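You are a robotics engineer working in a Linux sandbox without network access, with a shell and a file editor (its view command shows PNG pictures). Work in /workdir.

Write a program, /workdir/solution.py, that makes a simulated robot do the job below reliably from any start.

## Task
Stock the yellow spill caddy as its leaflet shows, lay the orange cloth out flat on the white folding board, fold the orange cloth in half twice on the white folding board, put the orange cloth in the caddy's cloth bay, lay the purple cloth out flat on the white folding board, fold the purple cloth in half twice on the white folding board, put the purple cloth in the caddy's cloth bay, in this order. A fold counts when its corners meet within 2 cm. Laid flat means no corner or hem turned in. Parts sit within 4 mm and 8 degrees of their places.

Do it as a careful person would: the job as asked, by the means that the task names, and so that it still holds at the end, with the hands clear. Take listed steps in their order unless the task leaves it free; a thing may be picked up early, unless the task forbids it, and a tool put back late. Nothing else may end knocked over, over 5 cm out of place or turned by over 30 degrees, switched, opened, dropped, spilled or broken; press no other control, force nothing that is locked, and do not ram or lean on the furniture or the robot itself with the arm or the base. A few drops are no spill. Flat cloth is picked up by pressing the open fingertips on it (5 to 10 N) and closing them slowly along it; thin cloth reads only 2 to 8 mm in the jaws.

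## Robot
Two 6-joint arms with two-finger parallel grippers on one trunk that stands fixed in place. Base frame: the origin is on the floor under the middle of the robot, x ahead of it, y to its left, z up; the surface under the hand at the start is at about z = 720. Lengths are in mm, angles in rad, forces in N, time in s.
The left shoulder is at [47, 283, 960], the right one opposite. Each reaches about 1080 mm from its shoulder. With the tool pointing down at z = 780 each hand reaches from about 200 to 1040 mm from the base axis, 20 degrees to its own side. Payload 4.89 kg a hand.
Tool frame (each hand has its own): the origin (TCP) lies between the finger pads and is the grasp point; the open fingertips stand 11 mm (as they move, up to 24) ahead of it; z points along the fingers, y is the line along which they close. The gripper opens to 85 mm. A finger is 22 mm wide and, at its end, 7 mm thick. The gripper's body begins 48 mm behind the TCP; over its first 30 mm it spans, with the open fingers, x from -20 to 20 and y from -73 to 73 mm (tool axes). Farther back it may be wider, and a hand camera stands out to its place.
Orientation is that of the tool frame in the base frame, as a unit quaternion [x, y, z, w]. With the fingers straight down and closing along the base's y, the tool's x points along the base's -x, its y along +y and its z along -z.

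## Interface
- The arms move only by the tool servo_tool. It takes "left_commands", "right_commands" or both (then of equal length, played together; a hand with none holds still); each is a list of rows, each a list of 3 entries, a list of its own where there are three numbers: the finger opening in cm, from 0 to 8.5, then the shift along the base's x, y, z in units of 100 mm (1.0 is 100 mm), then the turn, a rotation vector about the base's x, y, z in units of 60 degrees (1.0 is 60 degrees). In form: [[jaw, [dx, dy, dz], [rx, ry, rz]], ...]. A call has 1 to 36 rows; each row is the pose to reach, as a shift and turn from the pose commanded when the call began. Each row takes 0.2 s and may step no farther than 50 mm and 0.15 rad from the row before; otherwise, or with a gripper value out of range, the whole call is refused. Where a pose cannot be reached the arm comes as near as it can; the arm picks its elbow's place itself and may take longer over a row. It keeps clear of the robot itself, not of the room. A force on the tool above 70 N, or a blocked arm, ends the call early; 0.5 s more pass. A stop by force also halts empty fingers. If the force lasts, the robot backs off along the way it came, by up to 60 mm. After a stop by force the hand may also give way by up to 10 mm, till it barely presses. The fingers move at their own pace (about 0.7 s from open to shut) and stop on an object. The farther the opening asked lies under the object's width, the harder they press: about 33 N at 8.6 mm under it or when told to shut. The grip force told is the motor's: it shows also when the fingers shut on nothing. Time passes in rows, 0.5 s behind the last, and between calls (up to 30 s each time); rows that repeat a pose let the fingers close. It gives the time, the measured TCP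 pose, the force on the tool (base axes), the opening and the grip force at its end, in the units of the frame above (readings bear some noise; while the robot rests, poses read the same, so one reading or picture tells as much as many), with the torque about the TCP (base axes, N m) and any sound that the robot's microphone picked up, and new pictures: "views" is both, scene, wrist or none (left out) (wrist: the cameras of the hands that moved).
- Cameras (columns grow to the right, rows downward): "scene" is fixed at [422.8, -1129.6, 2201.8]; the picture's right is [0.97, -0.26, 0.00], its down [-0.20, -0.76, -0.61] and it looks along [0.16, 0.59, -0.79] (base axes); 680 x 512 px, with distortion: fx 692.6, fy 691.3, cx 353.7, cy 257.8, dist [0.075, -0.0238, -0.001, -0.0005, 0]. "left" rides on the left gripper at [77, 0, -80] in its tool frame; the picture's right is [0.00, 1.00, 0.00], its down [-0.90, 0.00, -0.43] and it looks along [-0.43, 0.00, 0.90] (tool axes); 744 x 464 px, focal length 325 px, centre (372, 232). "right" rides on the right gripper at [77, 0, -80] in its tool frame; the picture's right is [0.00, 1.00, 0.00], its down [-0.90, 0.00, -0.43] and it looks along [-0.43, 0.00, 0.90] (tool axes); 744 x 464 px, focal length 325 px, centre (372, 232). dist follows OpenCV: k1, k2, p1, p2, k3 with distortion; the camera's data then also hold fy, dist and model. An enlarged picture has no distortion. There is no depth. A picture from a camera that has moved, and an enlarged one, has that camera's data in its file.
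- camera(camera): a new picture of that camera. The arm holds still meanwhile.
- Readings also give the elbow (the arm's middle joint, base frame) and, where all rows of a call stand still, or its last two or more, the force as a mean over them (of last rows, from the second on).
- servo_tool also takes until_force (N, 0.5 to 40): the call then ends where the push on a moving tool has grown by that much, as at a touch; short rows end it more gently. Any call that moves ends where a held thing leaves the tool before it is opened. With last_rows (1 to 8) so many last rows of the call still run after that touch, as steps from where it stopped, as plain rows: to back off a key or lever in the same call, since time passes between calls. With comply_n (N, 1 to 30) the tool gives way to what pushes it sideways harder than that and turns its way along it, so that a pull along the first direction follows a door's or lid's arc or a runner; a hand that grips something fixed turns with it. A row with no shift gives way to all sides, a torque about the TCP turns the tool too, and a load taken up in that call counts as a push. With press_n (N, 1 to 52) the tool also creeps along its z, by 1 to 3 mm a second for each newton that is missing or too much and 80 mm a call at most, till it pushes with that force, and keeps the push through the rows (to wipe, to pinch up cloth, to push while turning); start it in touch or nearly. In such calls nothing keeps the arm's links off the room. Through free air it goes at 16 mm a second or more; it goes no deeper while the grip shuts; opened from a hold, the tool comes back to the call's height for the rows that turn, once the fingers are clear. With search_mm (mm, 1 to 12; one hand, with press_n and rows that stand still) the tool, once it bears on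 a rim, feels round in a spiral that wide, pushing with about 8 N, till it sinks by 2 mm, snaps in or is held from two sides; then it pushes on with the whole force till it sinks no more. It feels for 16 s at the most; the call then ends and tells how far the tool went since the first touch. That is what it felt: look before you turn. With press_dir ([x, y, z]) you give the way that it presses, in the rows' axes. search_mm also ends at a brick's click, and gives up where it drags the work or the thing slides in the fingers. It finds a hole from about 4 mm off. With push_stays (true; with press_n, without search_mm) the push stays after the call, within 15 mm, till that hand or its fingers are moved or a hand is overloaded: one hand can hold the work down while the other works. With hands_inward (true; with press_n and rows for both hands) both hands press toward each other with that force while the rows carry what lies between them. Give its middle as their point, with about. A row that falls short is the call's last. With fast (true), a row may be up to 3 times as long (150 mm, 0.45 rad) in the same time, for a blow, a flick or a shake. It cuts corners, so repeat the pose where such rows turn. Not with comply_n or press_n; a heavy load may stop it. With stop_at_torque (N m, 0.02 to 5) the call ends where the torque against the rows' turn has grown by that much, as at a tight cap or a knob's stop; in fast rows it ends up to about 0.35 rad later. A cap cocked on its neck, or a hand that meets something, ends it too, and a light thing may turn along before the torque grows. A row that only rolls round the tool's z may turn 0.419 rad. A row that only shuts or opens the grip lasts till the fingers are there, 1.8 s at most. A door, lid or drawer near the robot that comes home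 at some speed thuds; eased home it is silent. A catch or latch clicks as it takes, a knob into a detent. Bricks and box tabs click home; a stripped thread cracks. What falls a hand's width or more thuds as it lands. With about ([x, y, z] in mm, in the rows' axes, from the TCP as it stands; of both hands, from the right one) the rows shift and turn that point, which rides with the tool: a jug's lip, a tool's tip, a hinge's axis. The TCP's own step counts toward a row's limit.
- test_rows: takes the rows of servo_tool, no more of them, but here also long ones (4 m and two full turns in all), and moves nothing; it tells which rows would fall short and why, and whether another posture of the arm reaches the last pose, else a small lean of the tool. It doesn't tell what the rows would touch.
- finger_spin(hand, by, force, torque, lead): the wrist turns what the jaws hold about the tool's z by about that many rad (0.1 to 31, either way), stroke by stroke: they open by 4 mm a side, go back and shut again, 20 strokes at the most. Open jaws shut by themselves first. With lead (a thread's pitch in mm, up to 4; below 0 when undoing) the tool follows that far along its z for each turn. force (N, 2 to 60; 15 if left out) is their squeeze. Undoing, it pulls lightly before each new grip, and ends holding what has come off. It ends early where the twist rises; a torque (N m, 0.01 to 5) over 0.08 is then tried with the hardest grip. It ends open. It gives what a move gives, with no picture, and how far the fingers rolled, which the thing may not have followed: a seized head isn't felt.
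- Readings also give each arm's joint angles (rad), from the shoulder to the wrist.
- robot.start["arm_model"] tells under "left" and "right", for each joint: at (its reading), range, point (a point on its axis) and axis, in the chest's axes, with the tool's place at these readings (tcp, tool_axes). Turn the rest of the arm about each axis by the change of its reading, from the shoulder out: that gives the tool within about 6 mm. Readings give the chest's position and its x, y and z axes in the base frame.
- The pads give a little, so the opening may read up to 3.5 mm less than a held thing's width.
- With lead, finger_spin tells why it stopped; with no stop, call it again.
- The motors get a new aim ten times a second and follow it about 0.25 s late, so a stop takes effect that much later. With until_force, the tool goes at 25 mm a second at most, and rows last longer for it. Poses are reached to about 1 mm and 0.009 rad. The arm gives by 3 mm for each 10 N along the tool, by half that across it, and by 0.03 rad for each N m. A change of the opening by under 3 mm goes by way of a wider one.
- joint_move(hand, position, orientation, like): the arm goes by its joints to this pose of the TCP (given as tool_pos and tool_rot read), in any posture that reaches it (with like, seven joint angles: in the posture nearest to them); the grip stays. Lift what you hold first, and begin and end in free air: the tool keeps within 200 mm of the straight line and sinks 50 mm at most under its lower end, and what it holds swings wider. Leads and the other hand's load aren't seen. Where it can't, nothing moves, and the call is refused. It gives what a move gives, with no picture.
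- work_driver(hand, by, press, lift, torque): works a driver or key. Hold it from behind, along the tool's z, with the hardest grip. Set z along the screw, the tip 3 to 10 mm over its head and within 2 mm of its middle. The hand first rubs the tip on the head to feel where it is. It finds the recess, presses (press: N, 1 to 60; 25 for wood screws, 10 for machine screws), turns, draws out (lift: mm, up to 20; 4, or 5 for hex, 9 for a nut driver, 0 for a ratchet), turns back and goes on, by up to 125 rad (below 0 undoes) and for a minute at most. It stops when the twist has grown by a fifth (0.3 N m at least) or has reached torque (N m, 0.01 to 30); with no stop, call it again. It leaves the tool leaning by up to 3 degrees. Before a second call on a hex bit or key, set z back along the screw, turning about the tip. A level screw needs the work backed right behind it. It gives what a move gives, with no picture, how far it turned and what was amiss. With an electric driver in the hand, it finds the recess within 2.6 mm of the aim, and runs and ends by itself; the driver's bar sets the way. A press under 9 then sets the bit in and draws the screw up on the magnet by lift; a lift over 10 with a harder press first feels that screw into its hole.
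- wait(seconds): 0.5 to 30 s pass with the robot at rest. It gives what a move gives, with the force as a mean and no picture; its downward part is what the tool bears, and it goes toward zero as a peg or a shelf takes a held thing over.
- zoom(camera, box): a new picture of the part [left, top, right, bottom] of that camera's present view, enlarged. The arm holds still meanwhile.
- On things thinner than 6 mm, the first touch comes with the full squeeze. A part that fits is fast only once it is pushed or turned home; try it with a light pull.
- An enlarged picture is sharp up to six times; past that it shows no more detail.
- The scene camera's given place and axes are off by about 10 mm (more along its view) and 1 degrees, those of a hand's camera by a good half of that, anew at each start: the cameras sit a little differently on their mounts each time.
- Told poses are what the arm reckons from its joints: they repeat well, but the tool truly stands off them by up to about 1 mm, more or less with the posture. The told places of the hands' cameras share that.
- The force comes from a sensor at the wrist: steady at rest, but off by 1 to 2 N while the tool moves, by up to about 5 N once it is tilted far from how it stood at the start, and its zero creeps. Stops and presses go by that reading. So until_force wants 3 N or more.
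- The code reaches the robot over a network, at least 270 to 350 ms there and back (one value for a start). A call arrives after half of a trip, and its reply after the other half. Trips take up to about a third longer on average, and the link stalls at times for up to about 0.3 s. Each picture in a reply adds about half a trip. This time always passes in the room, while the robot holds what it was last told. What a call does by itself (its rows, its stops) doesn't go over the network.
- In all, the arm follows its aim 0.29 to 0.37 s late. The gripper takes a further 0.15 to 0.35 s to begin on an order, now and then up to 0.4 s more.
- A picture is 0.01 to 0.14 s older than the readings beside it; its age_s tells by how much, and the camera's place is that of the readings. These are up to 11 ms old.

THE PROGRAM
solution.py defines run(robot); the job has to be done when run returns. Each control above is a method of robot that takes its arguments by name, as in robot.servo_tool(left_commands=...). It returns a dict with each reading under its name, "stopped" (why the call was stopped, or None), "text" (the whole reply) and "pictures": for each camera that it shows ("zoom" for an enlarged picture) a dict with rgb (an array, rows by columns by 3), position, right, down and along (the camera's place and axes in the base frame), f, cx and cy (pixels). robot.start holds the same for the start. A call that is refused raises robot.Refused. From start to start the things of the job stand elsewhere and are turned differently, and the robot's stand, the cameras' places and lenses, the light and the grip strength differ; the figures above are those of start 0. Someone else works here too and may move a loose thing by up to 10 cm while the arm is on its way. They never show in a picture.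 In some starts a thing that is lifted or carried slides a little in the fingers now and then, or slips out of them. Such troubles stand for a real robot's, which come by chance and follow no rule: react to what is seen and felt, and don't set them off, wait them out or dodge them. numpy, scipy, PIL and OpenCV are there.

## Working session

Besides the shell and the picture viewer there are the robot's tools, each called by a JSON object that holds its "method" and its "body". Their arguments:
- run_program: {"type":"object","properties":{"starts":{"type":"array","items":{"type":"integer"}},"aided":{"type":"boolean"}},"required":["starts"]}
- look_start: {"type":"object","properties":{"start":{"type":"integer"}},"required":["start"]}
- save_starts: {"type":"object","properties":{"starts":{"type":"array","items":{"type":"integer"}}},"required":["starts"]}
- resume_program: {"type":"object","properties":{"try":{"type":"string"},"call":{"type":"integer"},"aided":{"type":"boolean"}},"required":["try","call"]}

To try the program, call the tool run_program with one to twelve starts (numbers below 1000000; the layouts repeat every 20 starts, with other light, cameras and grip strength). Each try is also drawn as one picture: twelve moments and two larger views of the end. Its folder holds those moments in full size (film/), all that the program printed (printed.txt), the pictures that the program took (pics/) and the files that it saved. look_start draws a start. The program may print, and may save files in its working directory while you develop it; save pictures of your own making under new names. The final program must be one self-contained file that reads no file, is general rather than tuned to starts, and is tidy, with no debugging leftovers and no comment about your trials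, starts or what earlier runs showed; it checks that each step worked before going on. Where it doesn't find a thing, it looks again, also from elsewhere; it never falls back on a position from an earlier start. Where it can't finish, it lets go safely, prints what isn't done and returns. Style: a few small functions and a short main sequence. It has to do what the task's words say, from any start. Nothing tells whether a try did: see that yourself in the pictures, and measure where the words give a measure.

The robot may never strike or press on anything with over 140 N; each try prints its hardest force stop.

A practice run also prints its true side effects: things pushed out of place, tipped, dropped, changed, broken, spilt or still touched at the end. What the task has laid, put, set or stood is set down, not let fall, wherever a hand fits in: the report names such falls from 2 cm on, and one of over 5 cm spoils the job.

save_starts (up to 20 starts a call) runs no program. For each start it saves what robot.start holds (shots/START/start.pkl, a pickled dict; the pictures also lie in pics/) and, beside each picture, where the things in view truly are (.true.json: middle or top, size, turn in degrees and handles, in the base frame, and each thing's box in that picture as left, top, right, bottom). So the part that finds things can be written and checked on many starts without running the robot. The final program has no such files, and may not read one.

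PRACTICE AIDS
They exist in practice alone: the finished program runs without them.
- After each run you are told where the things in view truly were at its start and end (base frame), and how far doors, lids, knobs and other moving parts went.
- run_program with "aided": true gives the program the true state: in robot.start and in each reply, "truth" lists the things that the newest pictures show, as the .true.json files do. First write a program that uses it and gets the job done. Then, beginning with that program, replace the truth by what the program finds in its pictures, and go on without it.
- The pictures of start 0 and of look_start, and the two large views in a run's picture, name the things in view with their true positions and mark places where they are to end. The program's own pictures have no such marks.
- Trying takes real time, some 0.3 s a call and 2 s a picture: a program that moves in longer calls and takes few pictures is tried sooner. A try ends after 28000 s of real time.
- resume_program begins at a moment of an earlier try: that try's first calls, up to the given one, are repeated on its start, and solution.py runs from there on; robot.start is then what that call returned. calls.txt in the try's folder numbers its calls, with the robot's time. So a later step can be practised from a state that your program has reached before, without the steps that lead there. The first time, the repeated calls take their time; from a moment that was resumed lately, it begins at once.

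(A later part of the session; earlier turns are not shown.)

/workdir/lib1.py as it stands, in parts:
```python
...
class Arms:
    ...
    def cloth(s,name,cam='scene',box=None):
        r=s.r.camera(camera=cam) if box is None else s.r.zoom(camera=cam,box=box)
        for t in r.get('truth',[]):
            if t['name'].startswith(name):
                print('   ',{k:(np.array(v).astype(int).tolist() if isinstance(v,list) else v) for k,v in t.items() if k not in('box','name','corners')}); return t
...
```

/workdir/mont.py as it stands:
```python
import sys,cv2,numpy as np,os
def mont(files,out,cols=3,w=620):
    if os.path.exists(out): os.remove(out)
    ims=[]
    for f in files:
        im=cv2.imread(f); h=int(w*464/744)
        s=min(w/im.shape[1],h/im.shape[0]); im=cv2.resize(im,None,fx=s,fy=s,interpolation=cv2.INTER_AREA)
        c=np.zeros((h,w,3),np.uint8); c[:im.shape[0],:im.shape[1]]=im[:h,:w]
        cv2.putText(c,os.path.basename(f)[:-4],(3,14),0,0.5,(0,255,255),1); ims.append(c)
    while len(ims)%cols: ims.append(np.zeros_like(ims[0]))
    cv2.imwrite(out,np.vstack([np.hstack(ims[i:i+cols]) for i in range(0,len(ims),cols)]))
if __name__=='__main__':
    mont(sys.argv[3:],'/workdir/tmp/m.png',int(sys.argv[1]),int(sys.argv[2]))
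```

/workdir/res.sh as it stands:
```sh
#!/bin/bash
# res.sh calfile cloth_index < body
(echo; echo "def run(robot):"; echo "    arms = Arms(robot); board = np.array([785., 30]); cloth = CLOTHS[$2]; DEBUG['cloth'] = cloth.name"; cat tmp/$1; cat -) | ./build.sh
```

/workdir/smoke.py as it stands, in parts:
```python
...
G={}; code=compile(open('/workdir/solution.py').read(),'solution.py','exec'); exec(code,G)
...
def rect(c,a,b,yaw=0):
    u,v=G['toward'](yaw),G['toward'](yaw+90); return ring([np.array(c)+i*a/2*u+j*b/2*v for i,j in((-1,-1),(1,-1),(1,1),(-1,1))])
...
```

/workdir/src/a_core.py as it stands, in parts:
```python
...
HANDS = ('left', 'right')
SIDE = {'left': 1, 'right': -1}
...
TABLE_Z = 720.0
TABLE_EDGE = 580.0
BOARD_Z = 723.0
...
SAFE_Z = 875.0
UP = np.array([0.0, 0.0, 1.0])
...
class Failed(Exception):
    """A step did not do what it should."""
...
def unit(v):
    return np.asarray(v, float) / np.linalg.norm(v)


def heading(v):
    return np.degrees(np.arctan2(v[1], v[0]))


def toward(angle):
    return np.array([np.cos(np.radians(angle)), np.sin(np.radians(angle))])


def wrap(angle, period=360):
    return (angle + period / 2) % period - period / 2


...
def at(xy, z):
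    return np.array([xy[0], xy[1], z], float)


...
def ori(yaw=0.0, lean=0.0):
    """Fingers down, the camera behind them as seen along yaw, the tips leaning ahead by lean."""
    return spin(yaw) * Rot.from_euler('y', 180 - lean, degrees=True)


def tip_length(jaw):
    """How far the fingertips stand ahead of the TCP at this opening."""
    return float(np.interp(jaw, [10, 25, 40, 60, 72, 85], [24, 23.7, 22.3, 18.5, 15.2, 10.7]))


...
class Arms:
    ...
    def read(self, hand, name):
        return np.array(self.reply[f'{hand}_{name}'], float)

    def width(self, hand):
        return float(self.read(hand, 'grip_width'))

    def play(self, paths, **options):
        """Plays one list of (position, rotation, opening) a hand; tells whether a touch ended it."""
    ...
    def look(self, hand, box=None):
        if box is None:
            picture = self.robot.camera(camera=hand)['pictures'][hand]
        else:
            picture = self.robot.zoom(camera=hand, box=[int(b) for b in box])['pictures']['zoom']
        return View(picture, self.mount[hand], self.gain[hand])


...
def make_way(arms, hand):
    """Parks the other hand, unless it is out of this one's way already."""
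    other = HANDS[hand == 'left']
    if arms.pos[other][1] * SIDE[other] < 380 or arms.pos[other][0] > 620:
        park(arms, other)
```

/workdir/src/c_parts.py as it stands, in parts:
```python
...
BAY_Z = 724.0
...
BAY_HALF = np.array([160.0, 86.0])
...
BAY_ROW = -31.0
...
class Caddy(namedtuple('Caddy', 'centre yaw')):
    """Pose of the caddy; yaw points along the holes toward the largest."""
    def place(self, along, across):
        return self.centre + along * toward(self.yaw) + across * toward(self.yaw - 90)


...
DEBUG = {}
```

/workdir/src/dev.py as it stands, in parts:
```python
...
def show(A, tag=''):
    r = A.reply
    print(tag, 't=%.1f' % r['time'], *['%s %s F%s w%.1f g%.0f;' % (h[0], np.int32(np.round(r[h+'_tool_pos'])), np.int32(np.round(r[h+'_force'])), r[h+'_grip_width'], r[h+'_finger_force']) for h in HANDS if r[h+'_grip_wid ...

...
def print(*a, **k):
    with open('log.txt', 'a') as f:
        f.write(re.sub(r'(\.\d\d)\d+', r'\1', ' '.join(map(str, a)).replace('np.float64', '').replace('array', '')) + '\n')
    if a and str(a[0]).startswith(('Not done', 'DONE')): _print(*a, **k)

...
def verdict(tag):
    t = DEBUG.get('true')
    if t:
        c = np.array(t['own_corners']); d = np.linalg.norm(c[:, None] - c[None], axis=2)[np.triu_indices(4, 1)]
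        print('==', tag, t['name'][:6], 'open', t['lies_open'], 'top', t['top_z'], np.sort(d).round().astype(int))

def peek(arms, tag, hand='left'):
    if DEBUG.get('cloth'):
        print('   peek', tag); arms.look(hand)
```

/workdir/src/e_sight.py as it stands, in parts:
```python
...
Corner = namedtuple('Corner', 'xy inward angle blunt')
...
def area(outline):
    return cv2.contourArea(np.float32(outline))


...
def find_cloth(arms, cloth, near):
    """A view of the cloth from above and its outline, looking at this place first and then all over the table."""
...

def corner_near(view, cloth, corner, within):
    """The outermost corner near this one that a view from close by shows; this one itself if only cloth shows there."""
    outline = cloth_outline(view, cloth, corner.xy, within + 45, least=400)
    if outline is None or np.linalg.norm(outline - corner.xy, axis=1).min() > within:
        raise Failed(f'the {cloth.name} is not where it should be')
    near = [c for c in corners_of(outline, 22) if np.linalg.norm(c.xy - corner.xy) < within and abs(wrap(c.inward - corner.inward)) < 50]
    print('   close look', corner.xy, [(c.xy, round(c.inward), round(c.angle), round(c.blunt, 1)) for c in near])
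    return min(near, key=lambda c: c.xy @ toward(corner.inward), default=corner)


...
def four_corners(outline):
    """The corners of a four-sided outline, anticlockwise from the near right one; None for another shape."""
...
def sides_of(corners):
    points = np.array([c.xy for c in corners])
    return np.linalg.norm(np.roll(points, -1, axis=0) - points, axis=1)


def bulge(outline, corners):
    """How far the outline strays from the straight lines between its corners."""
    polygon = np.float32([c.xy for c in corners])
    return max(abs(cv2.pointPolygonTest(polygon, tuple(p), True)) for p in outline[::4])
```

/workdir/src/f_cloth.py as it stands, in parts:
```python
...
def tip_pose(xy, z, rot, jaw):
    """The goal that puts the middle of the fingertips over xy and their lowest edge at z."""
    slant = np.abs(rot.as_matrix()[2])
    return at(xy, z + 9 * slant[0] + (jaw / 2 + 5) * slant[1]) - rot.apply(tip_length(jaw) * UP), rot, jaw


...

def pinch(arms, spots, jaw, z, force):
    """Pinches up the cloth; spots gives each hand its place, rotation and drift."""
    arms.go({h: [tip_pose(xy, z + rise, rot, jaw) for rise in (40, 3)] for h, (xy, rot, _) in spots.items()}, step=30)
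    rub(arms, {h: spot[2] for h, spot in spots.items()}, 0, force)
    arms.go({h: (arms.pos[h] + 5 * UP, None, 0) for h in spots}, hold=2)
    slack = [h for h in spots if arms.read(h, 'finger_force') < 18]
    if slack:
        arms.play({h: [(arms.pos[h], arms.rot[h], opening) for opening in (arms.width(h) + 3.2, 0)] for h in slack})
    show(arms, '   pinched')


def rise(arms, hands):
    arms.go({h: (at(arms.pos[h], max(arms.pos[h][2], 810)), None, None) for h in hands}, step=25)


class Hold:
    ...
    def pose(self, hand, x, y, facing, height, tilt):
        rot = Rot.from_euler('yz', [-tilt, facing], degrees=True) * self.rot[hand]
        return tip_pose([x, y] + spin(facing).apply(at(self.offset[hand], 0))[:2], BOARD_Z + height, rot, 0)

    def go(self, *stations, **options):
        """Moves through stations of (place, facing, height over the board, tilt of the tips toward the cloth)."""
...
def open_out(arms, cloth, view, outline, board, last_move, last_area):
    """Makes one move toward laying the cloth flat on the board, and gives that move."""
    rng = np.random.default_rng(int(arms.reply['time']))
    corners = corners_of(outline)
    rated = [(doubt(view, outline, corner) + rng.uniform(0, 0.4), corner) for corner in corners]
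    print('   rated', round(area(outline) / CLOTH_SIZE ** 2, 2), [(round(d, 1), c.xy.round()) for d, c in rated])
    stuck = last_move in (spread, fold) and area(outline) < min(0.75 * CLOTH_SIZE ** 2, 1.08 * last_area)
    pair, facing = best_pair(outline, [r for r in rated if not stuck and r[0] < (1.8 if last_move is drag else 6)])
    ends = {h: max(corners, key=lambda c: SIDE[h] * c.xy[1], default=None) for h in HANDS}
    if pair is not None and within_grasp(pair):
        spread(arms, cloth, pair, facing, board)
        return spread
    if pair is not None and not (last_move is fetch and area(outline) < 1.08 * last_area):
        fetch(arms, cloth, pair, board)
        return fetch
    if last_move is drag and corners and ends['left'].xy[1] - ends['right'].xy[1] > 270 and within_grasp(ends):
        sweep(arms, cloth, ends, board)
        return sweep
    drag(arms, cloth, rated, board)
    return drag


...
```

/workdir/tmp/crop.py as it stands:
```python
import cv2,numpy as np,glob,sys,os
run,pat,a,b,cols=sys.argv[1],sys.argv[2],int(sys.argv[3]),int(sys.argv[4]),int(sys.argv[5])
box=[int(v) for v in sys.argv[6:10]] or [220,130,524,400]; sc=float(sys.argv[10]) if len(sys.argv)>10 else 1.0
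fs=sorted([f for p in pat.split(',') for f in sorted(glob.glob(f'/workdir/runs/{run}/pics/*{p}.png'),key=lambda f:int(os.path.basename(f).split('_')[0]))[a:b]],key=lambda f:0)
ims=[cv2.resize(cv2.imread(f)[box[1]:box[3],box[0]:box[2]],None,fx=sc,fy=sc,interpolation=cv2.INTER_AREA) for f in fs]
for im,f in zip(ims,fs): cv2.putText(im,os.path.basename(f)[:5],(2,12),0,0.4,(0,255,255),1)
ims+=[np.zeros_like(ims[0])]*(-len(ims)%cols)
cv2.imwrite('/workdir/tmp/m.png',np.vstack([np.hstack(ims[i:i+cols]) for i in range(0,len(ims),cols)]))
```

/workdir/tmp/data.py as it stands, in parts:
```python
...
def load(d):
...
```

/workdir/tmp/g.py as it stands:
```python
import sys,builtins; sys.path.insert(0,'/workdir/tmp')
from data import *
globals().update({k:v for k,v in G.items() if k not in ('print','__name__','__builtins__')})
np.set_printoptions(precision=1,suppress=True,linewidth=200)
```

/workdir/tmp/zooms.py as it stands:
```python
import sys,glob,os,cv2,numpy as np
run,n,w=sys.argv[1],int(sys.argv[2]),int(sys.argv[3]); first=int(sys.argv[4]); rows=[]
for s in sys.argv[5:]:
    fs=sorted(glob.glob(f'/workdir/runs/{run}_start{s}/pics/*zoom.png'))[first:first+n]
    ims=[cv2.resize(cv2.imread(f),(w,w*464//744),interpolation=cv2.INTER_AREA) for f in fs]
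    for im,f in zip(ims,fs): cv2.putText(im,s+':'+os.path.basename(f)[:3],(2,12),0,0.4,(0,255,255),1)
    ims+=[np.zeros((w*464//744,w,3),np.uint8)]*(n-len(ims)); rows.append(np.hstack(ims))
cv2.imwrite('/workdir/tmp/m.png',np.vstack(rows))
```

```bash
cd /workdir; cut -c1-220 runs/060_start0/log.txt; python3 tmp/crop.py 060_start0 left,right 1 9 4 190 110 554 370 0.95
```

```text
press t=207.4 l [721 120 746] F[0 0 2] w40.0 g0; r [720 -76 747] F[0 0 2] w40.5 g0; 
slid t=210.5 l [625 142 747] F[1 0 2] w40.0 g0; r [621 -53 747] F[ 1 -1  2] w40.8 g0; 
      true [[834, 190, 729], [567, 182, 704], [562, -91, 713], [832, -88, 724]] open 0.95 top 732.0 d [268 391 278 273 379 270]
under t=218.8 l [567 163 717] F[-1 -1  2] w50.0 g0; r [568 -71 717] F[-2 -1  2] w50.5 g0; 
      true [[834, 190, 729], [567, 182, 705], [562, -91, 713], [832, -88, 724]] open 0.95 top 732.0 d [268 391 278 273 379 270]
scooped t=223.1 l [569 162 749] F[-1  0  2] w50.0 g0; r [569 -71 750] F[-2 -2  1] w50.5 g0; 
      true [[834, 190, 730], [563, 180, 729], [564, -91, 729], [832, -88, 724]] open 0.96 top 739.0 d [271 390 278 271 380 268]
bitten t=227.0 l [556 162 730] F[0 0 5] w2.4 g8; r [556 -71 730] F[-1 -1  5] w1.9 g33; 
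      true [[833, 191, 728], [556, 178, 731], [563, -93, 727], [832, -88, 724]] open 0.97 top 731.0 d [277 392 279 271 383 269]
top t=231.4 l [690 162 850] F[0 0 0] w1.9 g6; r [691 -71 851] F[-1 -1  0] w1.9 g33; 
      true [[835, 190, 732], [691, 177, 850], [692, -93, 843], [832, -88, 724]] open 0.56 top 850.0 d [187 336 278 270 326 184]
before t=234.8 l [779 163 788] F[0 0 0] w1.9 g7; r [779 -71 789] F[-1  0  0] w1.9 g32; 
      true [[835, 190, 732], [779, 178, 788], [778, -93, 781], [832, -88, 724]] open 0.51 top 788.0 d [ 80 293 278 271 279  79]
landed t=238.1 l [820 170 759] F[1 0 0] w1.9 g7; r [816 -62 759] F[0 0 0] w1.9 g33; 
      true [[849, 192, 726], [820, 186, 759], [814, -84, 751], [839, -85, 724]] open 0.5 top 759.0 d [ 44 279 277 270 274  37]
opened t=241.6 l [820 170 759] F[ 1  0 -1] w24.0 g0; r [816 -62 759] F[0 0 0] w24.0 g0; 
      true [[849, 192, 727], [828, 185, 752], [829, -83, 746], [839, -85, 724]] open 0.51 top 752.0 d [ 33 276 277 268 272  24]
left t=245.5 l [856 170 809] F[0 0 0] w24.0 g0; r [853 -63 809] F[ 0 -1  0] w24.0 g0; 
      true [[849, 192, 726], [837, 188, 736], [833, -85, 730], [839, -85, 724]] open 0.51 top 738.0 d [ 16 277 277 273 273   8]
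```

View /workdir/tmp/m.png

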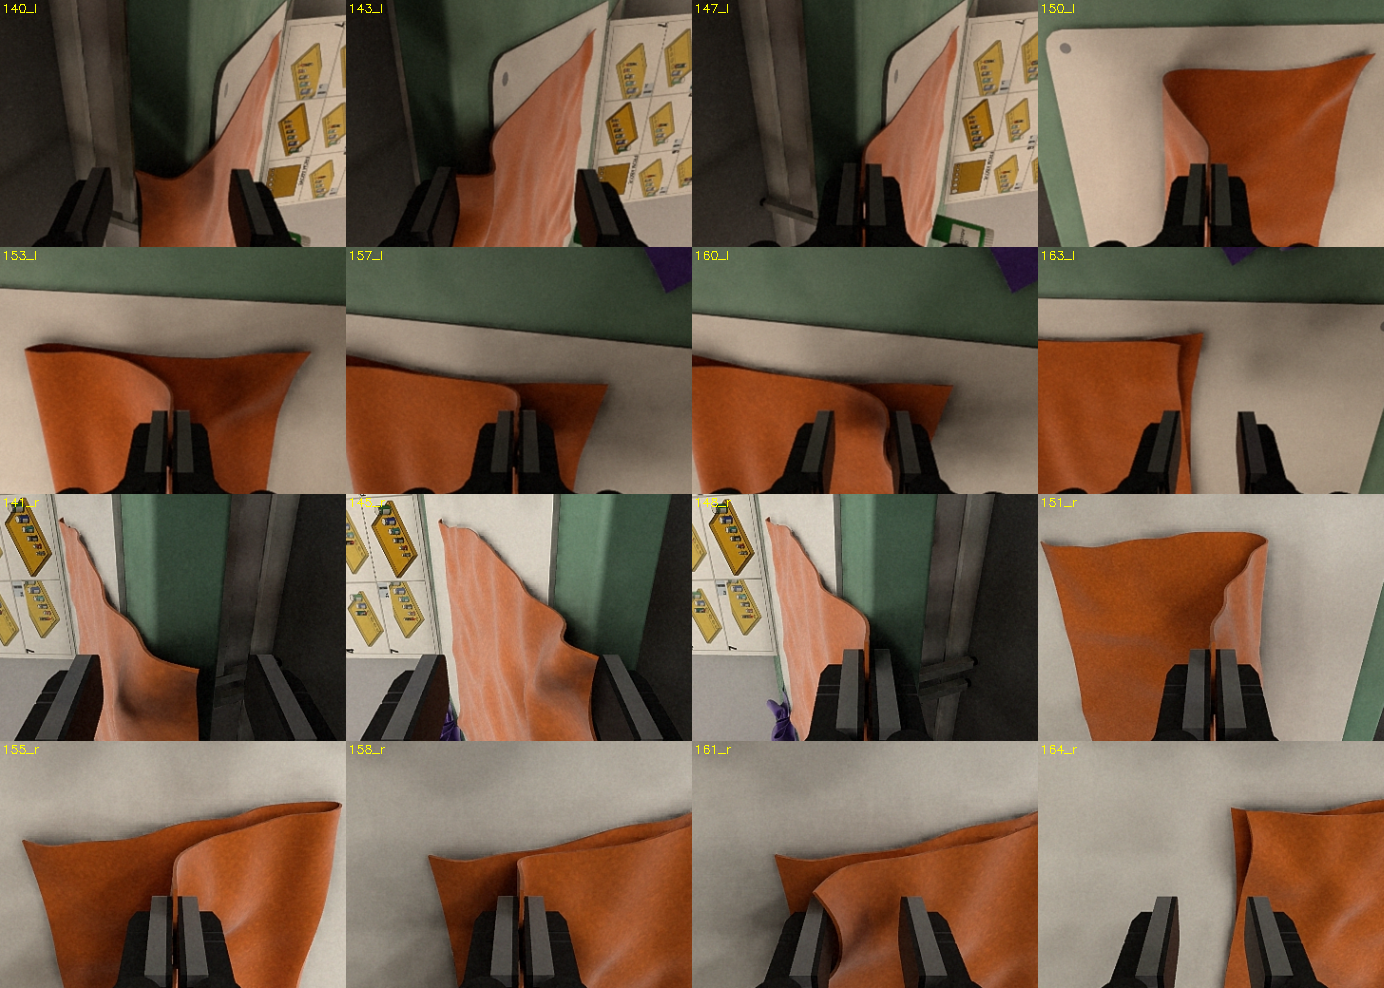

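```bash
cd /workdir && grep -n "BAY_\|HOLE_ROW =\|CADDY_HALF =\|class Caddy" -A0 src/c_parts.py | head; grep -n "class Caddy" -A8 src/c_parts.py; python3 - <<'E'
import pickle,numpy as np
for s in (0,1,5,9,13,17):
    d=pickle.load(open(f'shots/{s}/start.pkl','rb')); print(s,d['chest position'])
m=pickle.load(open(f'shots/0/start.pkl','rb'))['arm_model']['left']; print(str(m)[:1200])
E
cat smoke.py | head -60; cat tmp/script.py
```

```text
6:BAY_Z = 724.0
7:CADDY_HALF = np.array([165.0, 122.0])
8:BAY_HALF = np.array([160.0, 86.0])
9:HOLE_ROW = 88.0
10:BAY_ROW = -31.0
--
23:class Caddy(namedtuple('Caddy', 'centre yaw')):
--
78:    depth = np.minimum(depth, np.maximum(np.abs(along) - BAY_HALF[0], np.abs(across - BAY_ROW) - BAY_HALF[1]))
--
23:class Caddy(namedtuple('Caddy', 'centre yaw')):
24-    """Pose of the caddy; yaw points along the holes toward the largest."""
25-
26-    def place(self, along, across):
27-        return self.centre + along * toward(self.yaw) + across * toward(self.yaw - 90)
28-
29-
30-def slopes(image, soft, blur=1.0):
31-    """Two channels of unit arrows toward the brighter side, shorter where the slope is under soft."""
0 [0.0, 0.1, 960.0]
1 [0.1, 0.0, 960.1]
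5 [-0.1, -0.1, 960.1]
9 [0.0, 0.1, 960.1]
13 [-0.0, -0.1, 959.8]
17 [0.1, -0.1, 960.2]
{'at': [0.09599, 0.30212, 0.0, 1.63468, 1.93557, 1.57097, 0.09547], 'range': [[-2.96706, 2.96706], [-1.65806, 1.95477], [0.0, 0.0], [0.03491, 2.86234], [-1.15192, 4.76475], [-2.96706, 2.96706], [-3.05433, 3.05433]], 'point': [[60.0, 420.0, 0.0], [46.8, 282.6, 0.0], [46.8, 282.6, 0.0], [185.2, 400.9, 405.8], [549.5, 365.8, 265.4], [537.4, 239.4, 265.4], [636.8, 229.8, 165.3]], 'axis': [[0.0, 0.0, -1.0], [0.0959, 0.9954, 0.0], [0.0, 0.0, 0.0], [0.0959, 0.9954, 0.0], [-0.0959, -0.9954, 0.0], [0.9954, -0.0959, -0.0012], [0.0012, -0.0003, 1.0]], 'slides': [False, False, False, False, False, False, False], 'tcp': [636.6, 229.9, 23.3], 'tool_axes': [[-1.0, 0.0006, 0.0012], [0.0006, 1.0, 0.0003], [-0.0012, 0.0003, -1.0]]}
"""Runs solution.py on a kinematic mock with a scripted cloth, to catch Python errors and bad rows."""
import os, sys, pickle, builtins, dis, types, numpy as np, cv2
from scipy.spatial.transform import Rotation as Rot
os.chdir('/workdir/tmp'); open('log.txt','w').close()
G={}; code=compile(open('/workdir/solution.py').read(),'solution.py','exec'); exec(code,G)
def names(c):
    for i in dis.get_instructions(c):
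        if i.opname in('LOAD_GLOBAL',) and i.argval not in G and not hasattr(builtins,i.argval): print('UNDEFINED',i.argval,c.co_name)
    for k in c.co_consts:
        if isinstance(k,types.CodeType): names(k)
names(code)
class Mock:
    class Refused(Exception): pass
    def __init__(s):
        s.start=pickle.load(open('/workdir/shots/4/start.pkl','rb')); s.r={k:v for k,v in s.start.items() if k not in('pictures','truth')}; s.r['stopped']=None; s.r['text']=''; s.rows=0
    def servo_tool(s,**k):
        for h in('left','right'):
            C=k.get(h+'_commands')
            if not C: continue
            p0=np.array(s.r[h+'_tool_pos']); R0=Rot.from_quat(s.r[h+'_tool_rot']); p,R=p0,R0; assert len(C)<=36
            for j,d,w in C:
                q,Q=p0+np.array(d)*100,Rot.from_rotvec(np.array(w)*np.pi/3)*R0
                assert np.linalg.norm(q-p)<=50 and (Q*R.inv()).magnitude()<=0.15 and 0<=j<=8.5,(h,q,p,(Q*R.inv()).magnitude(),j)
                st,roll=G['posture'](h,q,Q)
                if st>803 or abs(roll)>171: s.warn.add((h,sys._getframe(3).f_code.co_name,sys._getframe(4).f_code.co_name,'stretch' if st>803 else 'roll',tuple(np.int32(q//50*50).tolist())))
                p,R=q,Q
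            s.r.update({h+'_tool_pos':p.tolist(),h+'_tool_rot':R.as_quat().tolist(),h+'_grip_width':max(2.4,j*10),h+'_finger_force':30*(j==0)})
        s.r['time']+=0.2*len(C or k['left_commands'])+0.9
        return dict(s.r)
    warn=set()
    def camera(s,camera,box=None):
        R=Rot.from_quat(s.r[camera+'_tool_rot']); pic=dict(s.start['pictures'][camera])
        pic.update(position=np.array(s.r[camera+'_tool_pos'])+R.apply([77,0,-80]),right=R.apply([0,1,0]),down=R.apply([-.903,0,-.43]),along=R.apply([-.43,0,.903]))
        return {'pictures':{camera:pic,'zoom':pic}}
    zoom=camera
def ring(P):
    P=np.array(P,float); return np.vstack([np.linspace(a,b,int(np.linalg.norm(b-a)),endpoint=False) for a,b in zip(P,np.roll(P,-1,0))])
def rect(c,a,b,yaw=0):
    u,v=G['toward'](yaw),G['toward'](yaw+90); return ring([np.array(c)+i*a/2*u+j*b/2*v for i,j in((-1,-1),(1,-1),(1,1),(-1,1))])
exec(open('/workdir/tmp/script.py').read())
m=Mock(); G['run'](m); print('smoke ok',round(m.r['time']),sorted(m.warn))
kite=ring([[785,-140],[860,110],[750,240],[680,90]])
seq=[rect([704,321],150,160),rect([704,251],150,260),rect([745,0],138,138),kite,ring([[770,-140],[890,210],[650,100]]),rect([720,28],275,275),rect([790,28],275,275),rect([765,45],138,277,-42),rect([745,0],138,138)]
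def fc(arms,*a):
    if not seq: G['DEBUG']['cap']=0; raise G['Failed']('end')
    G['DEBUG']['uncover']=1
    return None,seq.pop(0)
G['find_cloth']=fc
G['corner_near']=lambda view,cloth,c,w: c._replace()
G['doubt']=lambda v,o,c: max(c.angle-90,0)/15
G['calibrate']=lambda *a: np.array([785.,30])
G['stock_caddy']=G['locate_caddy']=lambda *a: G['Caddy'](np.array([891.,-396]),-2.)
```

```bash
cd /workdir && cat > src/g_fold.py <<'E'


# ---------------------------------------------------------------- folding

OVERHANG = 23.0
BITE_DEPTH = 21.0
# A stage of the folding. Its presses tell where the hands slide it: how far behind its front edge, how far left, at what yaw.
Stage = namedtuple('Stage', 'length width thickness presses')
FLAT = Stage(278, 278, 3, {'left': (100, 95, -90), 'right': (100, -95, 90)})
STRIP = Stage(278, 140, 6, {'left': (220, 0, -180), 'right': (60, 0, 0)})
SQUARE = Stage(140, 140, 12, {'right': (70, 0, 0)})


def rectangle(outline, stage, front):
    """The corners, anticlockwise from the right end of the edge that faces front, if the outline fits the stage; else None."""
    corners = four_corners(outline)
    if corners is None:
        return None
    first = np.argmax([c.xy @ toward(front + 45) for c in corners])
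    corners = corners[first:] + corners[:first]
    short = [stage.length, stage.width] * 2 - sides_of(corners)
    droop = 14 * (outline[:, 0].min() < TABLE_EDGE)
    print('   rectangle?', sides_of(corners), round(bulge(outline, corners), 1), round(area(outline) / stage.length / stage.width, 3))
    fits = short.min() > -14 and short.max() < 20 + droop and bulge(outline, corners) < 20
    return np.array([c.xy for c in corners]) if fits else None


def slide(arms, stage, edge, facing, goal):
    """Slides the cloth under the pressing fingertips, till the middle of its front edge is at the goal and faces the robot."""
    def poses(xy, facing, z):
        lean = 15 * (stage is STRIP)
        return {h: tip_pose(xy + back * toward(facing) + left * toward(facing + 90), z, ori(facing + yaw, lean), 72)
                for h, (back, left, yaw) in stage.presses.items()}

    if 'left' not in stage.presses:
        make_way(arms, 'right')
    heights = [poses(edge, facing, z) for z in (SAFE_Z - 20, BOARD_Z + stage.thickness + 25, BOARD_Z + stage.thickness + 1)]
    arms.go({h: [pose[h] for pose in heights] for h in stage.presses})
    press = {'press_n': 3, 'press_dir': [0, 0, -1]}
    arms.go({h: (None, None, None) for h in stage.presses}, hold=2, **press)
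    show(arms, '   press')
    middle, sunk = stage.length / 2, {h: arms.pos[h] - heights[-1][h][0] for h in stage.presses}
    start, end = np.r_[edge + middle * toward(facing), facing], np.r_[goal + [middle, 0], 0]
    way = [poses(state[:2] - middle * toward(state[2]), state[2], BOARD_Z + stage.thickness + 1)
           for state in np.linspace(start, end, 2 + int(np.linalg.norm((end - start) * [1, 1, 2]) / 13))[1:]]
    arms.play({h: [(pose[h][0] + sunk[h] * UP, *pose[h][1:]) for pose in way + way[-1:]] for h in stage.presses}, **press)
    show(arms, '   slid')
    rise(arms, stage.presses)


def bring_to_edge(arms, cloth, board, stage, front):
    """Slides the cloth till the edge that now faces front hangs just over the table's edge; gives its corners."""
    near, lengths = board, stage.length
    for _ in range(5):
        corners = rectangle(find_cloth(arms, cloth, near)[1], stage, front)
        verdict('seen %d' % stage.thickness)
        if corners is None:
            raise Failed(f'the {cloth.name} has lost its shape')
        sides = corners[[1, 2]] - corners[[0, 3]]
        if corners[:, 0].min() > TABLE_EDGE:
            lengths = np.linalg.norm(sides, axis=1)[:, None]
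        corners[[0, 3]] = corners[[1, 2]] - lengths * unit(sides.sum(axis=0))
        edge, goal = corners[[0, 3]].mean(axis=0), np.array([TABLE_EDGE - OVERHANG, board[1]])
        print('   front', corners[[0, 3]].ravel())
        if np.abs(corners[[0, 3], 0] - goal[0]).max() < 4 and abs(edge[1] - goal[1]) < 30:
            return corners
        slide(arms, stage, edge, wrap(heading(corners[3] - corners[0]) - 90), goal)
        near, front = goal + [stage.length / 2, 0], 180
    raise Failed(f"the {cloth.name} could not be slid to the table's edge")


def bite_pose(xy, z, pitch, side, jaw=0, facing=0):
    """The goal that puts the lower pad's tip there, the fingers pointing along facing and down by pitch, the camera on this side."""
    rot = Rot.from_euler('yz', [pitch - 90, facing], degrees=True) * ori(-90 * side)
    return at(xy, z) + rot.apply([0, side * jaw / 2, -tip_length(jaw)]), rot, jaw


def holds(arms, hands):
    return min(arms.width(h) for h in hands) > 0.8


def bite(arms, places):
    """Scoops up the overhanging edge and shuts on it, each hand at its (y, camera side); tells whether all have it."""
    def follow(*way, **options):
        arms.go({h: [bite_pose([TABLE_EDGE - out, y], TABLE_Z + z, pitch, side, jaw) for out, z, pitch, jaw in way]
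                 for h, (y, side) in places.items()}, **options)

    follow((20, 120, 70, 50), (55, 20, 32, 50), (35, -34, 22, 50), (3, -34, 22, 50), hold=1)
    follow((3, -22, 22, 50), (7, -12, 22, 50), (7, -6, 22, 50), (2.5, -1, 22, 50),
           *((2.5, 0, 22, jaw) for jaw in (42, 34, 26, 18, 10, 0)), step=6, hold=2)
    show(arms, '   bitten')
    if not holds(arms, places):
        follow((2.5, -2, 22, 20), (45, -5, 25, 20), (45, 120, 70, 20), step=20)
    return arms.jaw['right'] == 0


def unbite(arms, places, z, facing):
    """Opens over the cloth and strokes the flaps flat toward facing; places gives each hand its (place, camera side, yaw)."""
    arms.go({h: (None, None, 24) for h in places}, hold=3)
    arms.go({h: [tip_pose(xy + ahead * toward(facing), z + up, ori(yaw - 90 * side), 24) for ahead, up in ((8, 1), (36, 1), (40, 70))]
             for h, (xy, side, yaw) in places.items()}, step=14)


def turn_over(arms, cloth, corners, stage):
    """Bites the front edge beside its corners and lays it on the back one; tells whether both hands kept it."""
    inset = {'left': corners[3] - [0, 19], 'right': corners[0] + [0, 19]}
    lying = {'left': corners[2], 'right': corners[1]}
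    span, top = inset['left'][1] - inset['right'][1], BOARD_Z + stage.thickness

    def landing(hand):
        return np.array([lying[hand][0] - BITE_DEPTH - 3, (lying['left'][1] + lying['right'][1] + SIDE[hand] * span) / 2])

    def swing(*way, **options):
        arms.go({h: [bite_pose(landing(h) - [back, 0], top + z, pitch, SIDE[h]) for back, z, pitch in way] for h in HANDS}, **options)

    if not bite(arms, {h: (inset[h][1], SIDE[h]) for h in HANDS}):
        return False
    arc = ((228, 25, 35), (192, 72, 55), (118, 110, 80), (75, 92, 92), (38, 56, 100))
    swing(*arc, step=22, hold=1)
    show(arms, '   swung')
    if holds(arms, HANDS):
        lying = {h: corner_near(arms.look(h), cloth, Corner(lying[h], -135 * SIDE[h], 90, 0), 30, top).xy for h in HANDS}
        swing((12, 27, 102), (0, 10, 102), step=14, hold=1)
        show(arms, '   landed')
        peek(arms, 'landed')
    if not holds(arms, HANDS):
        swing(*arc[::-1], (250, 8, 30), step=22)
        arms.go({h: [(None, None, 20), (arms.pos[h] + [-30, 0, 15], None, None)] for h in HANDS}, step=10)
        rise(arms, HANDS)
        return False
    unbite(arms, {h: (landing(h), SIDE[h], 0) for h in HANDS}, top + stage.thickness, 0)
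    return True


def fold(arms, cloth, board, stage, front):
    """Folds the edge that faces front onto the opposite one."""
    for _ in range(3):
        if turn_over(arms, cloth, bring_to_edge(arms, cloth, board, stage, front), stage):
            print('   FOLDED')
            return
        front = 180
    raise Failed(f'the {cloth.name} keeps slipping from the fingers')


# ---------------------------------------------------------------- stowing

def in_bay(outline, caddy):
    offset = outline - caddy.place(0, BAY_ROW)
    return (np.abs(np.c_[offset @ toward(caddy.yaw), offset @ toward(caddy.yaw - 90)]) < BAY_HALF + 6).all()


def put_in_bay(arms, cloth, board, caddy, end):
    """Bites all layers of the folded cloth beside its corners, and trails it over the wall into the near (-1) or far (1) end of the bay."""
    def carry(*way, **options):
        arms.go({'right': [bite_pose(caddy.place(end * out, BAY_ROW + 12), z, pitch, 1, 0, caddy.yaw) for out, z, pitch in way]}, **options)

    front = -90
    for _ in range(3):
        corners = bring_to_edge(arms, cloth, board, SQUARE, front)
        make_way(arms, 'right')
        y, front = corners[:, 1].mean() - 12, 180
        if bite(arms, {'right': (y, 1)}):
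            break
    else:
        raise Failed(f'the folded {cloth.name} could not be picked up')
    arms.go({'right': [bite_pose([TABLE_EDGE + x, y], z, pitch, 1) for x, z, pitch in ((4, 750, 35), (45, 820, 55), (85, 878, 65))]}, step=25)
    peek(arms, 'hang', 'right')
    carry((165, 878, 65 if end < 0 else 45), step=30, hold=2)
    peek(arms, 'over', 'right')
    if not holds(arms, ['right']):
        raise Failed(f'the {cloth.name} slipped from the fingers')
    pitch = 90 - 12 * end
    carry((130, 845, (pitch + 45) / 2 if end > 0 else 90), (60, 780, pitch), (26, BAY_Z + 14, pitch), step=15, hold=1)
    show(arms, '   in bay'); peek(arms, 'in', 'right')
    unbite(arms, {'right': (caddy.place(end * 26, BAY_ROW + 12), 1, caddy.yaw)}, BAY_Z + SQUARE.thickness + 2, caddy.yaw + 90 + 90 * end)
    rise(arms, ['right'])
E
python3 - <<'E'
import re
p='/workdir/src/e_sight.py'; s=open(p).read()
s=s.replace("def corner_near(view, cloth, corner, within):","def corner_near(view, cloth, corner, within, z=BOARD_Z + 2):").replace("within + 45, least=400)","within + 45, z, 400)")
open(p,'w').write(s)
p='/workdir/src/f_cloth.py'; s=open(p).read()
s=s.replace("last_move in (spread, fold)","last_move is spread")
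open(p,'w').write(s)
E
cat > tmp/t1.txt <<'E'
    try:
        fold(arms, cloth, board, FLAT, 180)
        fold(arms, cloth, board, STRIP, -90)
        bring_to_edge(arms, cloth, board, SQUARE, -90)
    except (Failed, robot.Refused) as e:
        print('FAILED', e, arms.reply['text'])
E
./res.sh cal0.txt 0 < tmp/t1.txt
cat > tmp/script.py <<'E'
seq=[rect([790,28],275,275),rect([696,28],275,275),rect([765,30],138,277),rect([696,30],277,138),rect([765,30],138,138),rect([627,30],138,138)]
def fc(arms,*a):
    if not seq: G['DEBUG']['cap']=0; raise G['Failed']('end')
    return None,seq.pop(0)
G['find_cloth']=fc
G['corner_near']=lambda view,cloth,c,*w: c._replace()
G['doubt']=lambda v,o,c: max(c.angle-90,0)/15
G['calibrate']=lambda *a: np.array([785.,30])
G['stock_caddy']=G['locate_caddy']=lambda *a: G['Caddy'](np.array([891.,-396]),-2.)
E
python3 smoke.py; cat tmp/log.txt | cut -c1-150
python3 - <<'E'
import sys; sys.path.insert(0,'tmp')
from g import *
for side in (1,-1):
    p,r,j=bite_pose([578,0],720,22,side,50); print(p, r.apply([1,0,0]))
E
```

```text
smoke ok 74 []
   rectangle? [275. 275. 275. 275.] 0.0 0.97
   front [ 652.5 -109.5  652.5  165.5]
   press t=5.8 l [752 123 742] F[0 0 0] w72.0 g0; r [752 -67 742] F[0 0 0] w72.0 g0; 
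   slid t=8.5 l [657 125 742] F[0 0 0] w72.0 g0; r [657 -65 742] F[0 0 0] w72.0 g0; 
   rectangle? [275. 275. 275. 275.] 0.0 0.97
   front [ 558.5 -109.5  558.5  165.5]
   bitten t=17.8 l [555 146 729] F[0 0 0] w2.4 g30; r [555 -90 729] F[0 0 0] w2.4 g30; 
   swung t=22.3 l [776 146 806] F[0 0 0] w2.4 g30; r [776 -90 806] F[0 0 0] w2.4 g30; 
   landed t=24.4 l [814 146 759] F[0 0 0] w2.4 g30; r [814 -90 759] F[0 0 0] w2.4 g30; 
   peek landed
   FOLDED
   rectangle? [277. 138. 277. 138.] 0.0 0.98
   front [ 834.  -108.5  696.  -108.5]
   press t=32.8 l [765 115 747] F[0 0 0] w72.0 g0; r [765 -52 747] F[0 0 0] w72.0 g0; 
   slid t=36.9 l [781  30 747] F[0 0 0] w72.0 g0; r [613  30 747] F[0 0 0] w72.0 g0; 
   rectangle? [277. 138. 277. 138.] 0.0 0.98
   front [557.5 -39.  557.5  99. ]
   bitten t=48.4 l [555  80 729] F[0 0 0] w2.4 g30; r [555 -20 729] F[0 0 0] w2.4 g30; 
   swung t=52.9 l [777  80 809] F[0 0 0] w2.4 g30; r [777 -20 809] F[0 0 0] w2.4 g30; 
   landed t=55.0 l [815  80 762] F[0 0 0] w2.4 g30; r [815 -20 762] F[0 0 0] w2.4 g30; 
   peek landed
   FOLDED
   rectangle? [138. 138. 138. 138.] 0.0 0.97
   front [834. -39. 696. -39.]
   press t=67.3 r [765  31 751] F[0 0 0] w72.0 g0; 
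   slid t=72.0 r [627  30 751] F[0 0 0] w72.0 g0; 
   rectangle? [138. 138. 138. 138.] 0.0 0.97
   front [558. -39. 558.  99.]
[568.5   0.  750.8] [-0.  1. -0.]
[568.5  -0.  750.8] [-0. -1. -0.]
```

{"method": "resume_program", "body": {"try": "044_start0", "call": 104, "aided": true}}

```text
start 0: the program ran to its end; ended at 311 s after 41 calls; force stops 0; side effects: none; picture: runs/061_start0/film.png
truly, at the start (base frame, mm): spill caddy middle [798.0, -406.0, 735.0], turned -102.0 degrees; granule shaker middle [936.0, -196.0, 772.0], turned -97.0 degrees; degreaser bottle middle [741.0, -199.0, 767.0], turned -84.0 degrees; glove tube middle [620.0, -204.0, 762.0], turned -105.0 degrees; waste bag tube middle [879.0, -211.0, 762.0], turned -90.0 degrees; test strip tube middle [834.0, -180.0, 755.0], turned -93.0 degrees; bag tie tube middle [692.0, -209.0, 757.0], turned -108.0 degrees; orange cloth middle [704.0, 321.0, 736.0], its own corners [[745.0, 402.0, 721.0], [621.0, 398.0, 721.0], [648.0, 230.0, 724.0], [787.0, 245.0, 747.0]], 34% lying open; white folding board top [785.0, 30.0, 723.0], turned -90.0 degrees; caddy's cloth bay top [805.0, -376.0, 724.0], turned -102.0 degrees; purple cloth middle [919.0, 318.0, 733.0], its own corners [[958.0, 425.0, 732.0], [866.0, 414.0, 721.0], [864.0, 229.0, 721.0], [1009.0, 255.0, 721.0]], 34% lying open
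truly, at the end (base frame, mm): spill caddy middle [798.0, -406.0, 735.0], turned -102.0 degrees; granule shaker middle [936.0, -196.0, 772.0], turned -97.0 degrees; degreaser bottle middle [741.0, -199.0, 767.0], turned -84.0 degrees; glove tube middle [620.0, -204.0, 762.0], turned -105.0 degrees; waste bag tube middle [879.0, -211.0, 762.0], turned -90.0 degrees; test strip tube middle [834.0, -180.0, 755.0], turned -93.0 degrees; bag tie tube middle [692.0, -209.0, 757.0], turned -108.0 degrees; orange cloth middle [698.0, 16.0, 725.0], its own corners [[837.0, -68.0, 726.0], [829.0, -53.0, 746.0], [558.0, -34.0, 720.0], [561.0, -39.0, 714.0]], 51% lying open; white folding board top [785.0, 30.0, 723.0], turned -90.0 degrees; caddy's cloth bay top [805.0, -376.0, 724.0], turned -102.0 degrees; purple cloth middle [919.0, 318.0, 733.0], its own corners [[958.0, 425.0, 732.0], [866.0, 414.0, 721.0], [864.0, 229.0, 721.0], [1009.0, 255.0, 721.0]], 34% lying open
```

```bash
cd /workdir; cut -c1-200 runs/061_start0/log.txt; python3 tmp/zooms.py 061 7 200 0 0; python3 mont.py 3 400 $(ls runs/061_start0/pics/*zoom.png)
```

```text
      true [[928, 171, 732], [653, 161, 726], [658, -116, 729], [930, -106, 724]] open 0.99 top 734.0 d [275 394 277 277 385 272]
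   rectangle? [266.5 275.5 272.6 276.8] 13.6 0.93
== seen 3 orange open 0.99 top 734.0 [272 275 277 277 385 394]
   front [ 659.6 -113.6  655.7  161.7]
   press t=210.9 l [756 120 740] F[0 0 3] w72.1 g1; r [759 -70 740] F[ 0 -1  2] w72.1 g0; 
   slid t=213.8 l [657 125 740] F[ 1 -1  3] w72.1 g1; r [656 -65 740] F[1 0 3] w72.4 g1; 
      true [[830, 173, 731], [570, 167, 699], [560, -108, 708], [827, -104, 724]] open 0.94 top 733.0 d [262 390 277 275 374 268]
   rectangle? [258.4 275.  259.1 269.5] 12.0 0.86
== seen 3 orange open 0.94 top 733.0 [262 268 275 277 374 390]
   front [ 556.4 -107.1  556.2  167.7]
   bitten t=235.0 l [555 149 730] F[0 0 4] w3.2 g7; r [555 -88 731] F[ 0 -1  8] w1.9 g33; 
   swung t=239.7 l [771 153 805] F[0 0 0] w2.7 g6; r [765 -83 803] F[0 0 0] w1.6 g32; 
      true [[825, 178, 731], [769, 163, 791], [764, -102, 800], [820, -100, 724]] open 0.48 top 801.0 d [ 83 295 278 265 276  94]
   close look [828.7 172.7] [(([824.4, 175.9]), -139, 67, (0.6))]
      true [[825, 178, 731], [768, 163, 792], [764, -102, 800], [820, -100, 724]] open 0.48 top 801.0 d [ 85 295 278 265 277  94]
   close look [ 822.9 -102.2] [(([817.8, -96.7]), 139, 85, (0.4))]
   landed t=243.0 l [806 159 760] F[ 0  0 -1] w2.7 g6; r [798 -79 759] F[0 0 0] w1.6 g32; 
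   peek landed
      true [[836, 177, 728], [803, 168, 746], [798, -98, 756], [820, -99, 724]] open 0.48 top 756.0 d [ 39 279 276 266 268  39]
   FOLDED
      true [[843, 177, 726], [828, 169, 745], [819, -100, 730], [821, -100, 724]] open 0.51 top 745.0 d [ 25 278 278 270 270   6]
   rectangle? [277.5 138.5 286.2 131.4] 7.3 0.93
== seen 6 orange open 0.51 top 745.0 [  6  25 270 270 278 278]
   front [ 822.6 -101.3  683.6 -103.8]
   press t=264.4 l [749 122 743] F[ 1 -1  0] w72.4 g0; r [753 -47 745] F[0 0 0] w72.4 g0; 
   slid t=268.7 l [781  30 742] F[1 1 3] w72.9 g1; r [613  30 742] F[ 1 -1  3] w72.4 g1; 
      true [[838, -62, 726], [830, -47, 746], [558, -38, 720], [562, -42, 714]] open 0.51 top 746.0 d [ 26 281 277 273 270   8]
   rectangle? [278.  137.5 283.7 131.3] 7.2 0.93
== seen 6 orange open 0.51 top 746.0 [  8  26 270 273 277 281]
   front [557.1 -42.1 552.3  95.9]
   press t=290.5 l [779  35 742] F[0 0 0] w72.4 g1; r [611  28 746] F[ 0 -1  1] w72.4 g0; 
   slid t=291.9 l [781  31 742] F[0 1 3] w72.9 g1; r [612  30 745] F[ 0 -1  0] w72.4 g0; 
      true [[837, -68, 726], [829, -53, 746], [558, -34, 720], [561, -39, 714]] open 0.51 top 746.0 d [ 26 281 278 273 270   8]
   rectangle? [278.  137.2 284.3 131.8] 7.1 0.93
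== seen 6 orange open 0.51 top 746.0 [  8  26 270 273 278 281]
   front [556.  -38.7 556.8  99. ]
FAILED a pose was out of reach time: 310.5
left_tool_pos: [527.4, 81.9, 745.9]
left_tool_rot: [0.60, 0.60, 0.36, 0.37]
left_force: [-2.0, 6.3, 5.3]
left_torque: [-0.44, 0.38, -0.41]
left_grip_width: 50.5
left_finger_force: 0.0
left_joint angles: [0.59, 1.07, 0.0, 2.14, 4.23, 2.07, -1.26]
left_elbow: [365.0, 205.0, 1163.0]
right_tool_pos: [526.1, -21.4, 750.7]
right_tool_rot: [0.61, -0.60, 0.36, -0.36]
right_force: [-0.2, -8.2, -1.5]
right_torque: [0.25, -0.03, 0.58]
right_grip_width: 50.5
right_finger_force: 0.2
right_joint angles: [0.71, 1.04, 0.0, 2.03, 4.02, 2.17, -1.19]
right_elbow: [333.0, -174.9, 1175.0]
right hand out of reach, approached as far as the arm can: row 21 (row 21: the arm would meet the other arm; short by 8.0 mm and 0.01 rad)
left joints allow a turn about the tool's z of: [1.74, -4.18]
right joints allow a turn about the tool's z of: [4.18, -1.74]
chest position: [0.1, 0.1, 960.0]
chest axes: [[1.0, 0.0, -0.00], [0.0, 1.0, 0.0], [0.00, 0.0, 1.0]]
```

View /workdir/tmp/m.png

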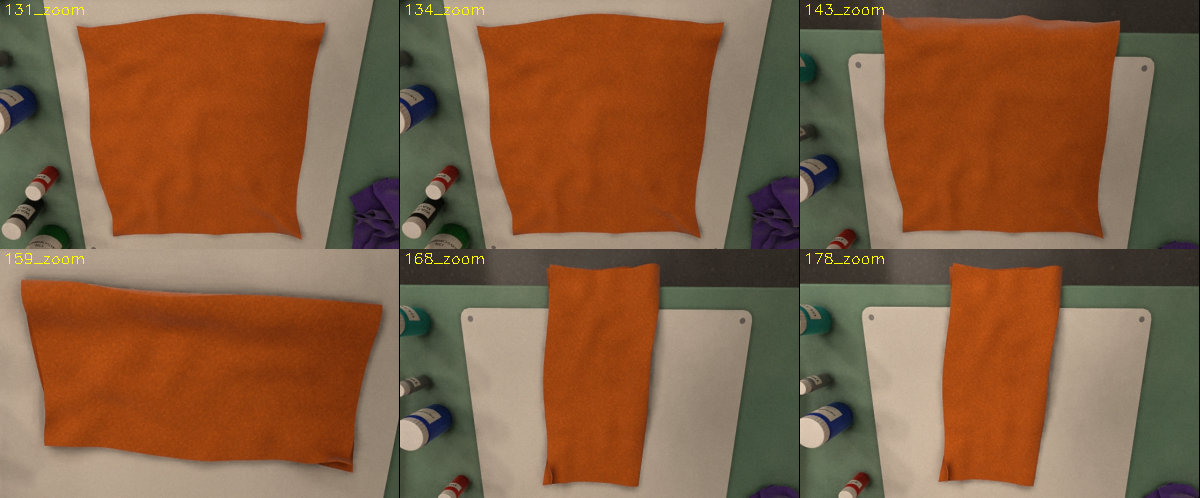

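```bash
cd /workdir && python3 - <<'E'
p='/workdir/src/g_fold.py'; s=open(p).read()
s=s.replace("OVERHANG = 23.0\nBITE_DEPTH = 21.0","OVERHANG = 19.0\nBITE_DEPTH = 18.0")
s=s.replace('''def bite_pose(xy, z, pitch, side, jaw=0, facing=0):''','''def bite_pose(xy, z, pitch, side, splay, jaw=0, facing=0):''')
s=s.replace('''* ori(-90 * side)
    return at(xy, z) + rot.apply([0, side * jaw / 2, -tip_length(jaw)]), rot, jaw''','''* ori(-90 * side, splay)
    return at(xy, z) + rot.apply([0, side * jaw / 2, -tip_length(jaw) - splay / 6]), rot, jaw''')
s=s.replace("def bite(arms, places):","def bite(arms, places, splay):").replace("pitch, side, jaw) for out","pitch, side, splay, jaw) for out")
s=s.replace('''    follow((3, -22, 22, 50), (7, -12, 22, 50), (7, -6, 22, 50), (2.5, -1, 22, 50),
           *((2.5, 0, 22, jaw) for jaw in (42, 34, 26, 18, 10, 0)), step=6, hold=2)
''','''    follow((3, -24, 22, 50), (10, -15, 22, 50), (11, -7, 22, 50), (2.5, -2, 22, 50),
           *((2.5, 0, 22, jaw) for jaw in (42, 34, 26, 18, 10, 0)), step=6, hold=2)
    squeeze(arms, places)
''')
s=s.replace("def unbite(arms, places, z, facing):","def unbite(arms, places, splay, z, facing):").replace("ori(yaw - 90 * side), 24)","ori(yaw - 90 * side, splay), 24)")
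s=s.replace("span, top = inset['left'][1] - inset['right'][1], BOARD_Z + stage.thickness","span, top, splay = inset['left'][1] - inset['right'][1], BOARD_Z + stage.thickness, 9 * (stage is STRIP)")
s=s.replace("top + z, pitch, SIDE[h])","top + z, pitch, SIDE[h], splay)").replace("SIDE[h]) for h in HANDS}):","SIDE[h]) for h in HANDS}, splay):")
s=s.replace("for h in HANDS}, top + stage.thickness, 0)","for h in HANDS}, splay, top + stage.thickness, 0)")
s=s.replace("z, pitch, 1, 0, caddy.yaw)","z, pitch, 1, 0, 0, caddy.yaw)").replace("{'right': (y, 1)})","{'right': (y, 1)}, 0)").replace("z, pitch, 1) for x","z + DEBUG.get('over', 0) * (x > 80), pitch, 1, 0) for x")
s=s.replace("caddy.yaw)}, BAY_Z + SQUARE","caddy.yaw)}, 0, BAY_Z + SQUARE")
s=s.replace("    carry((165, 878,","    if DEBUG.get('over'): carry((165, 878 + DEBUG['over'], 65 if end < 0 else 45), step=30)\n    carry((165, 878,")
s=s.replace("((228, 25, 35), (192, 72, 55), (118, 110, 80), (75, 92, 92)","((232, 25, 35), (195, 74, 55), (120, 112, 80), (75, 93, 92)")
open(p,'w').write(s)
p='/workdir/src/f_cloth.py'; s=open(p).read()
s=s.replace('''    slack = [h for h in spots if arms.read(h, 'finger_force') < 18]
    if slack:
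        arms.play({h: [(arms.pos[h], arms.rot[h], opening) for opening in (arms.width(h) + 3.2, 0)] for h in slack})
''','''    squeeze(arms, spots)
''')
s=s.replace('''def pinch(arms,''','''def squeeze(arms, hands):
    """Shuts once more those jaws that have stopped short of their full force."""
    slack = [h for h in hands if arms.read(h, 'finger_force') < 18]
    if slack:
        arms.play({h: [(arms.pos[h], arms.rot[h], opening) for opening in (arms.width(h) + 3.2, 0)] for h in slack})


def pinch(arms,''')
open(p,'w').write(s)
E
cat > tmp/t1.txt <<'E'
    try:
        DEBUG['over'] = 85
        fold(arms, cloth, board, FLAT, 180)
        fold(arms, cloth, board, STRIP, -90)
        put_in_bay(arms, cloth, board, Caddy(np.array([798., -406]), -12.), -1)
        find_cloth(arms, cloth, [750, -360])
    except (Failed, robot.Refused) as e:
        print('FAILED', e, arms.reply['text'])
E
./res.sh cal0.txt 0 < tmp/t1.txt; sed -i 's/696/700/g; s/627/631/' tmp/script.py; python3 smoke.py; tail -8 tmp/log.txt | cut -c1-150; grep CADDY runs/052_start0/log.txt
```

```text
smoke ok 102 []
   rectangle? [138. 138. 138. 138.] 0.0 0.97
   front [562. -39. 562.  99.]
   bitten t=82.9 r [555  18 729] F[0 0 0] w2.4 g30; 
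   peek hang
   peek over
   in bay t=95.9 r [ 781 -383  761] F[0 0 0] w2.4 g30; 
   peek in
FAILED end 
CADDY Caddy(centre=([ 796.8, -405.6]), yaw=(-12.80))
```

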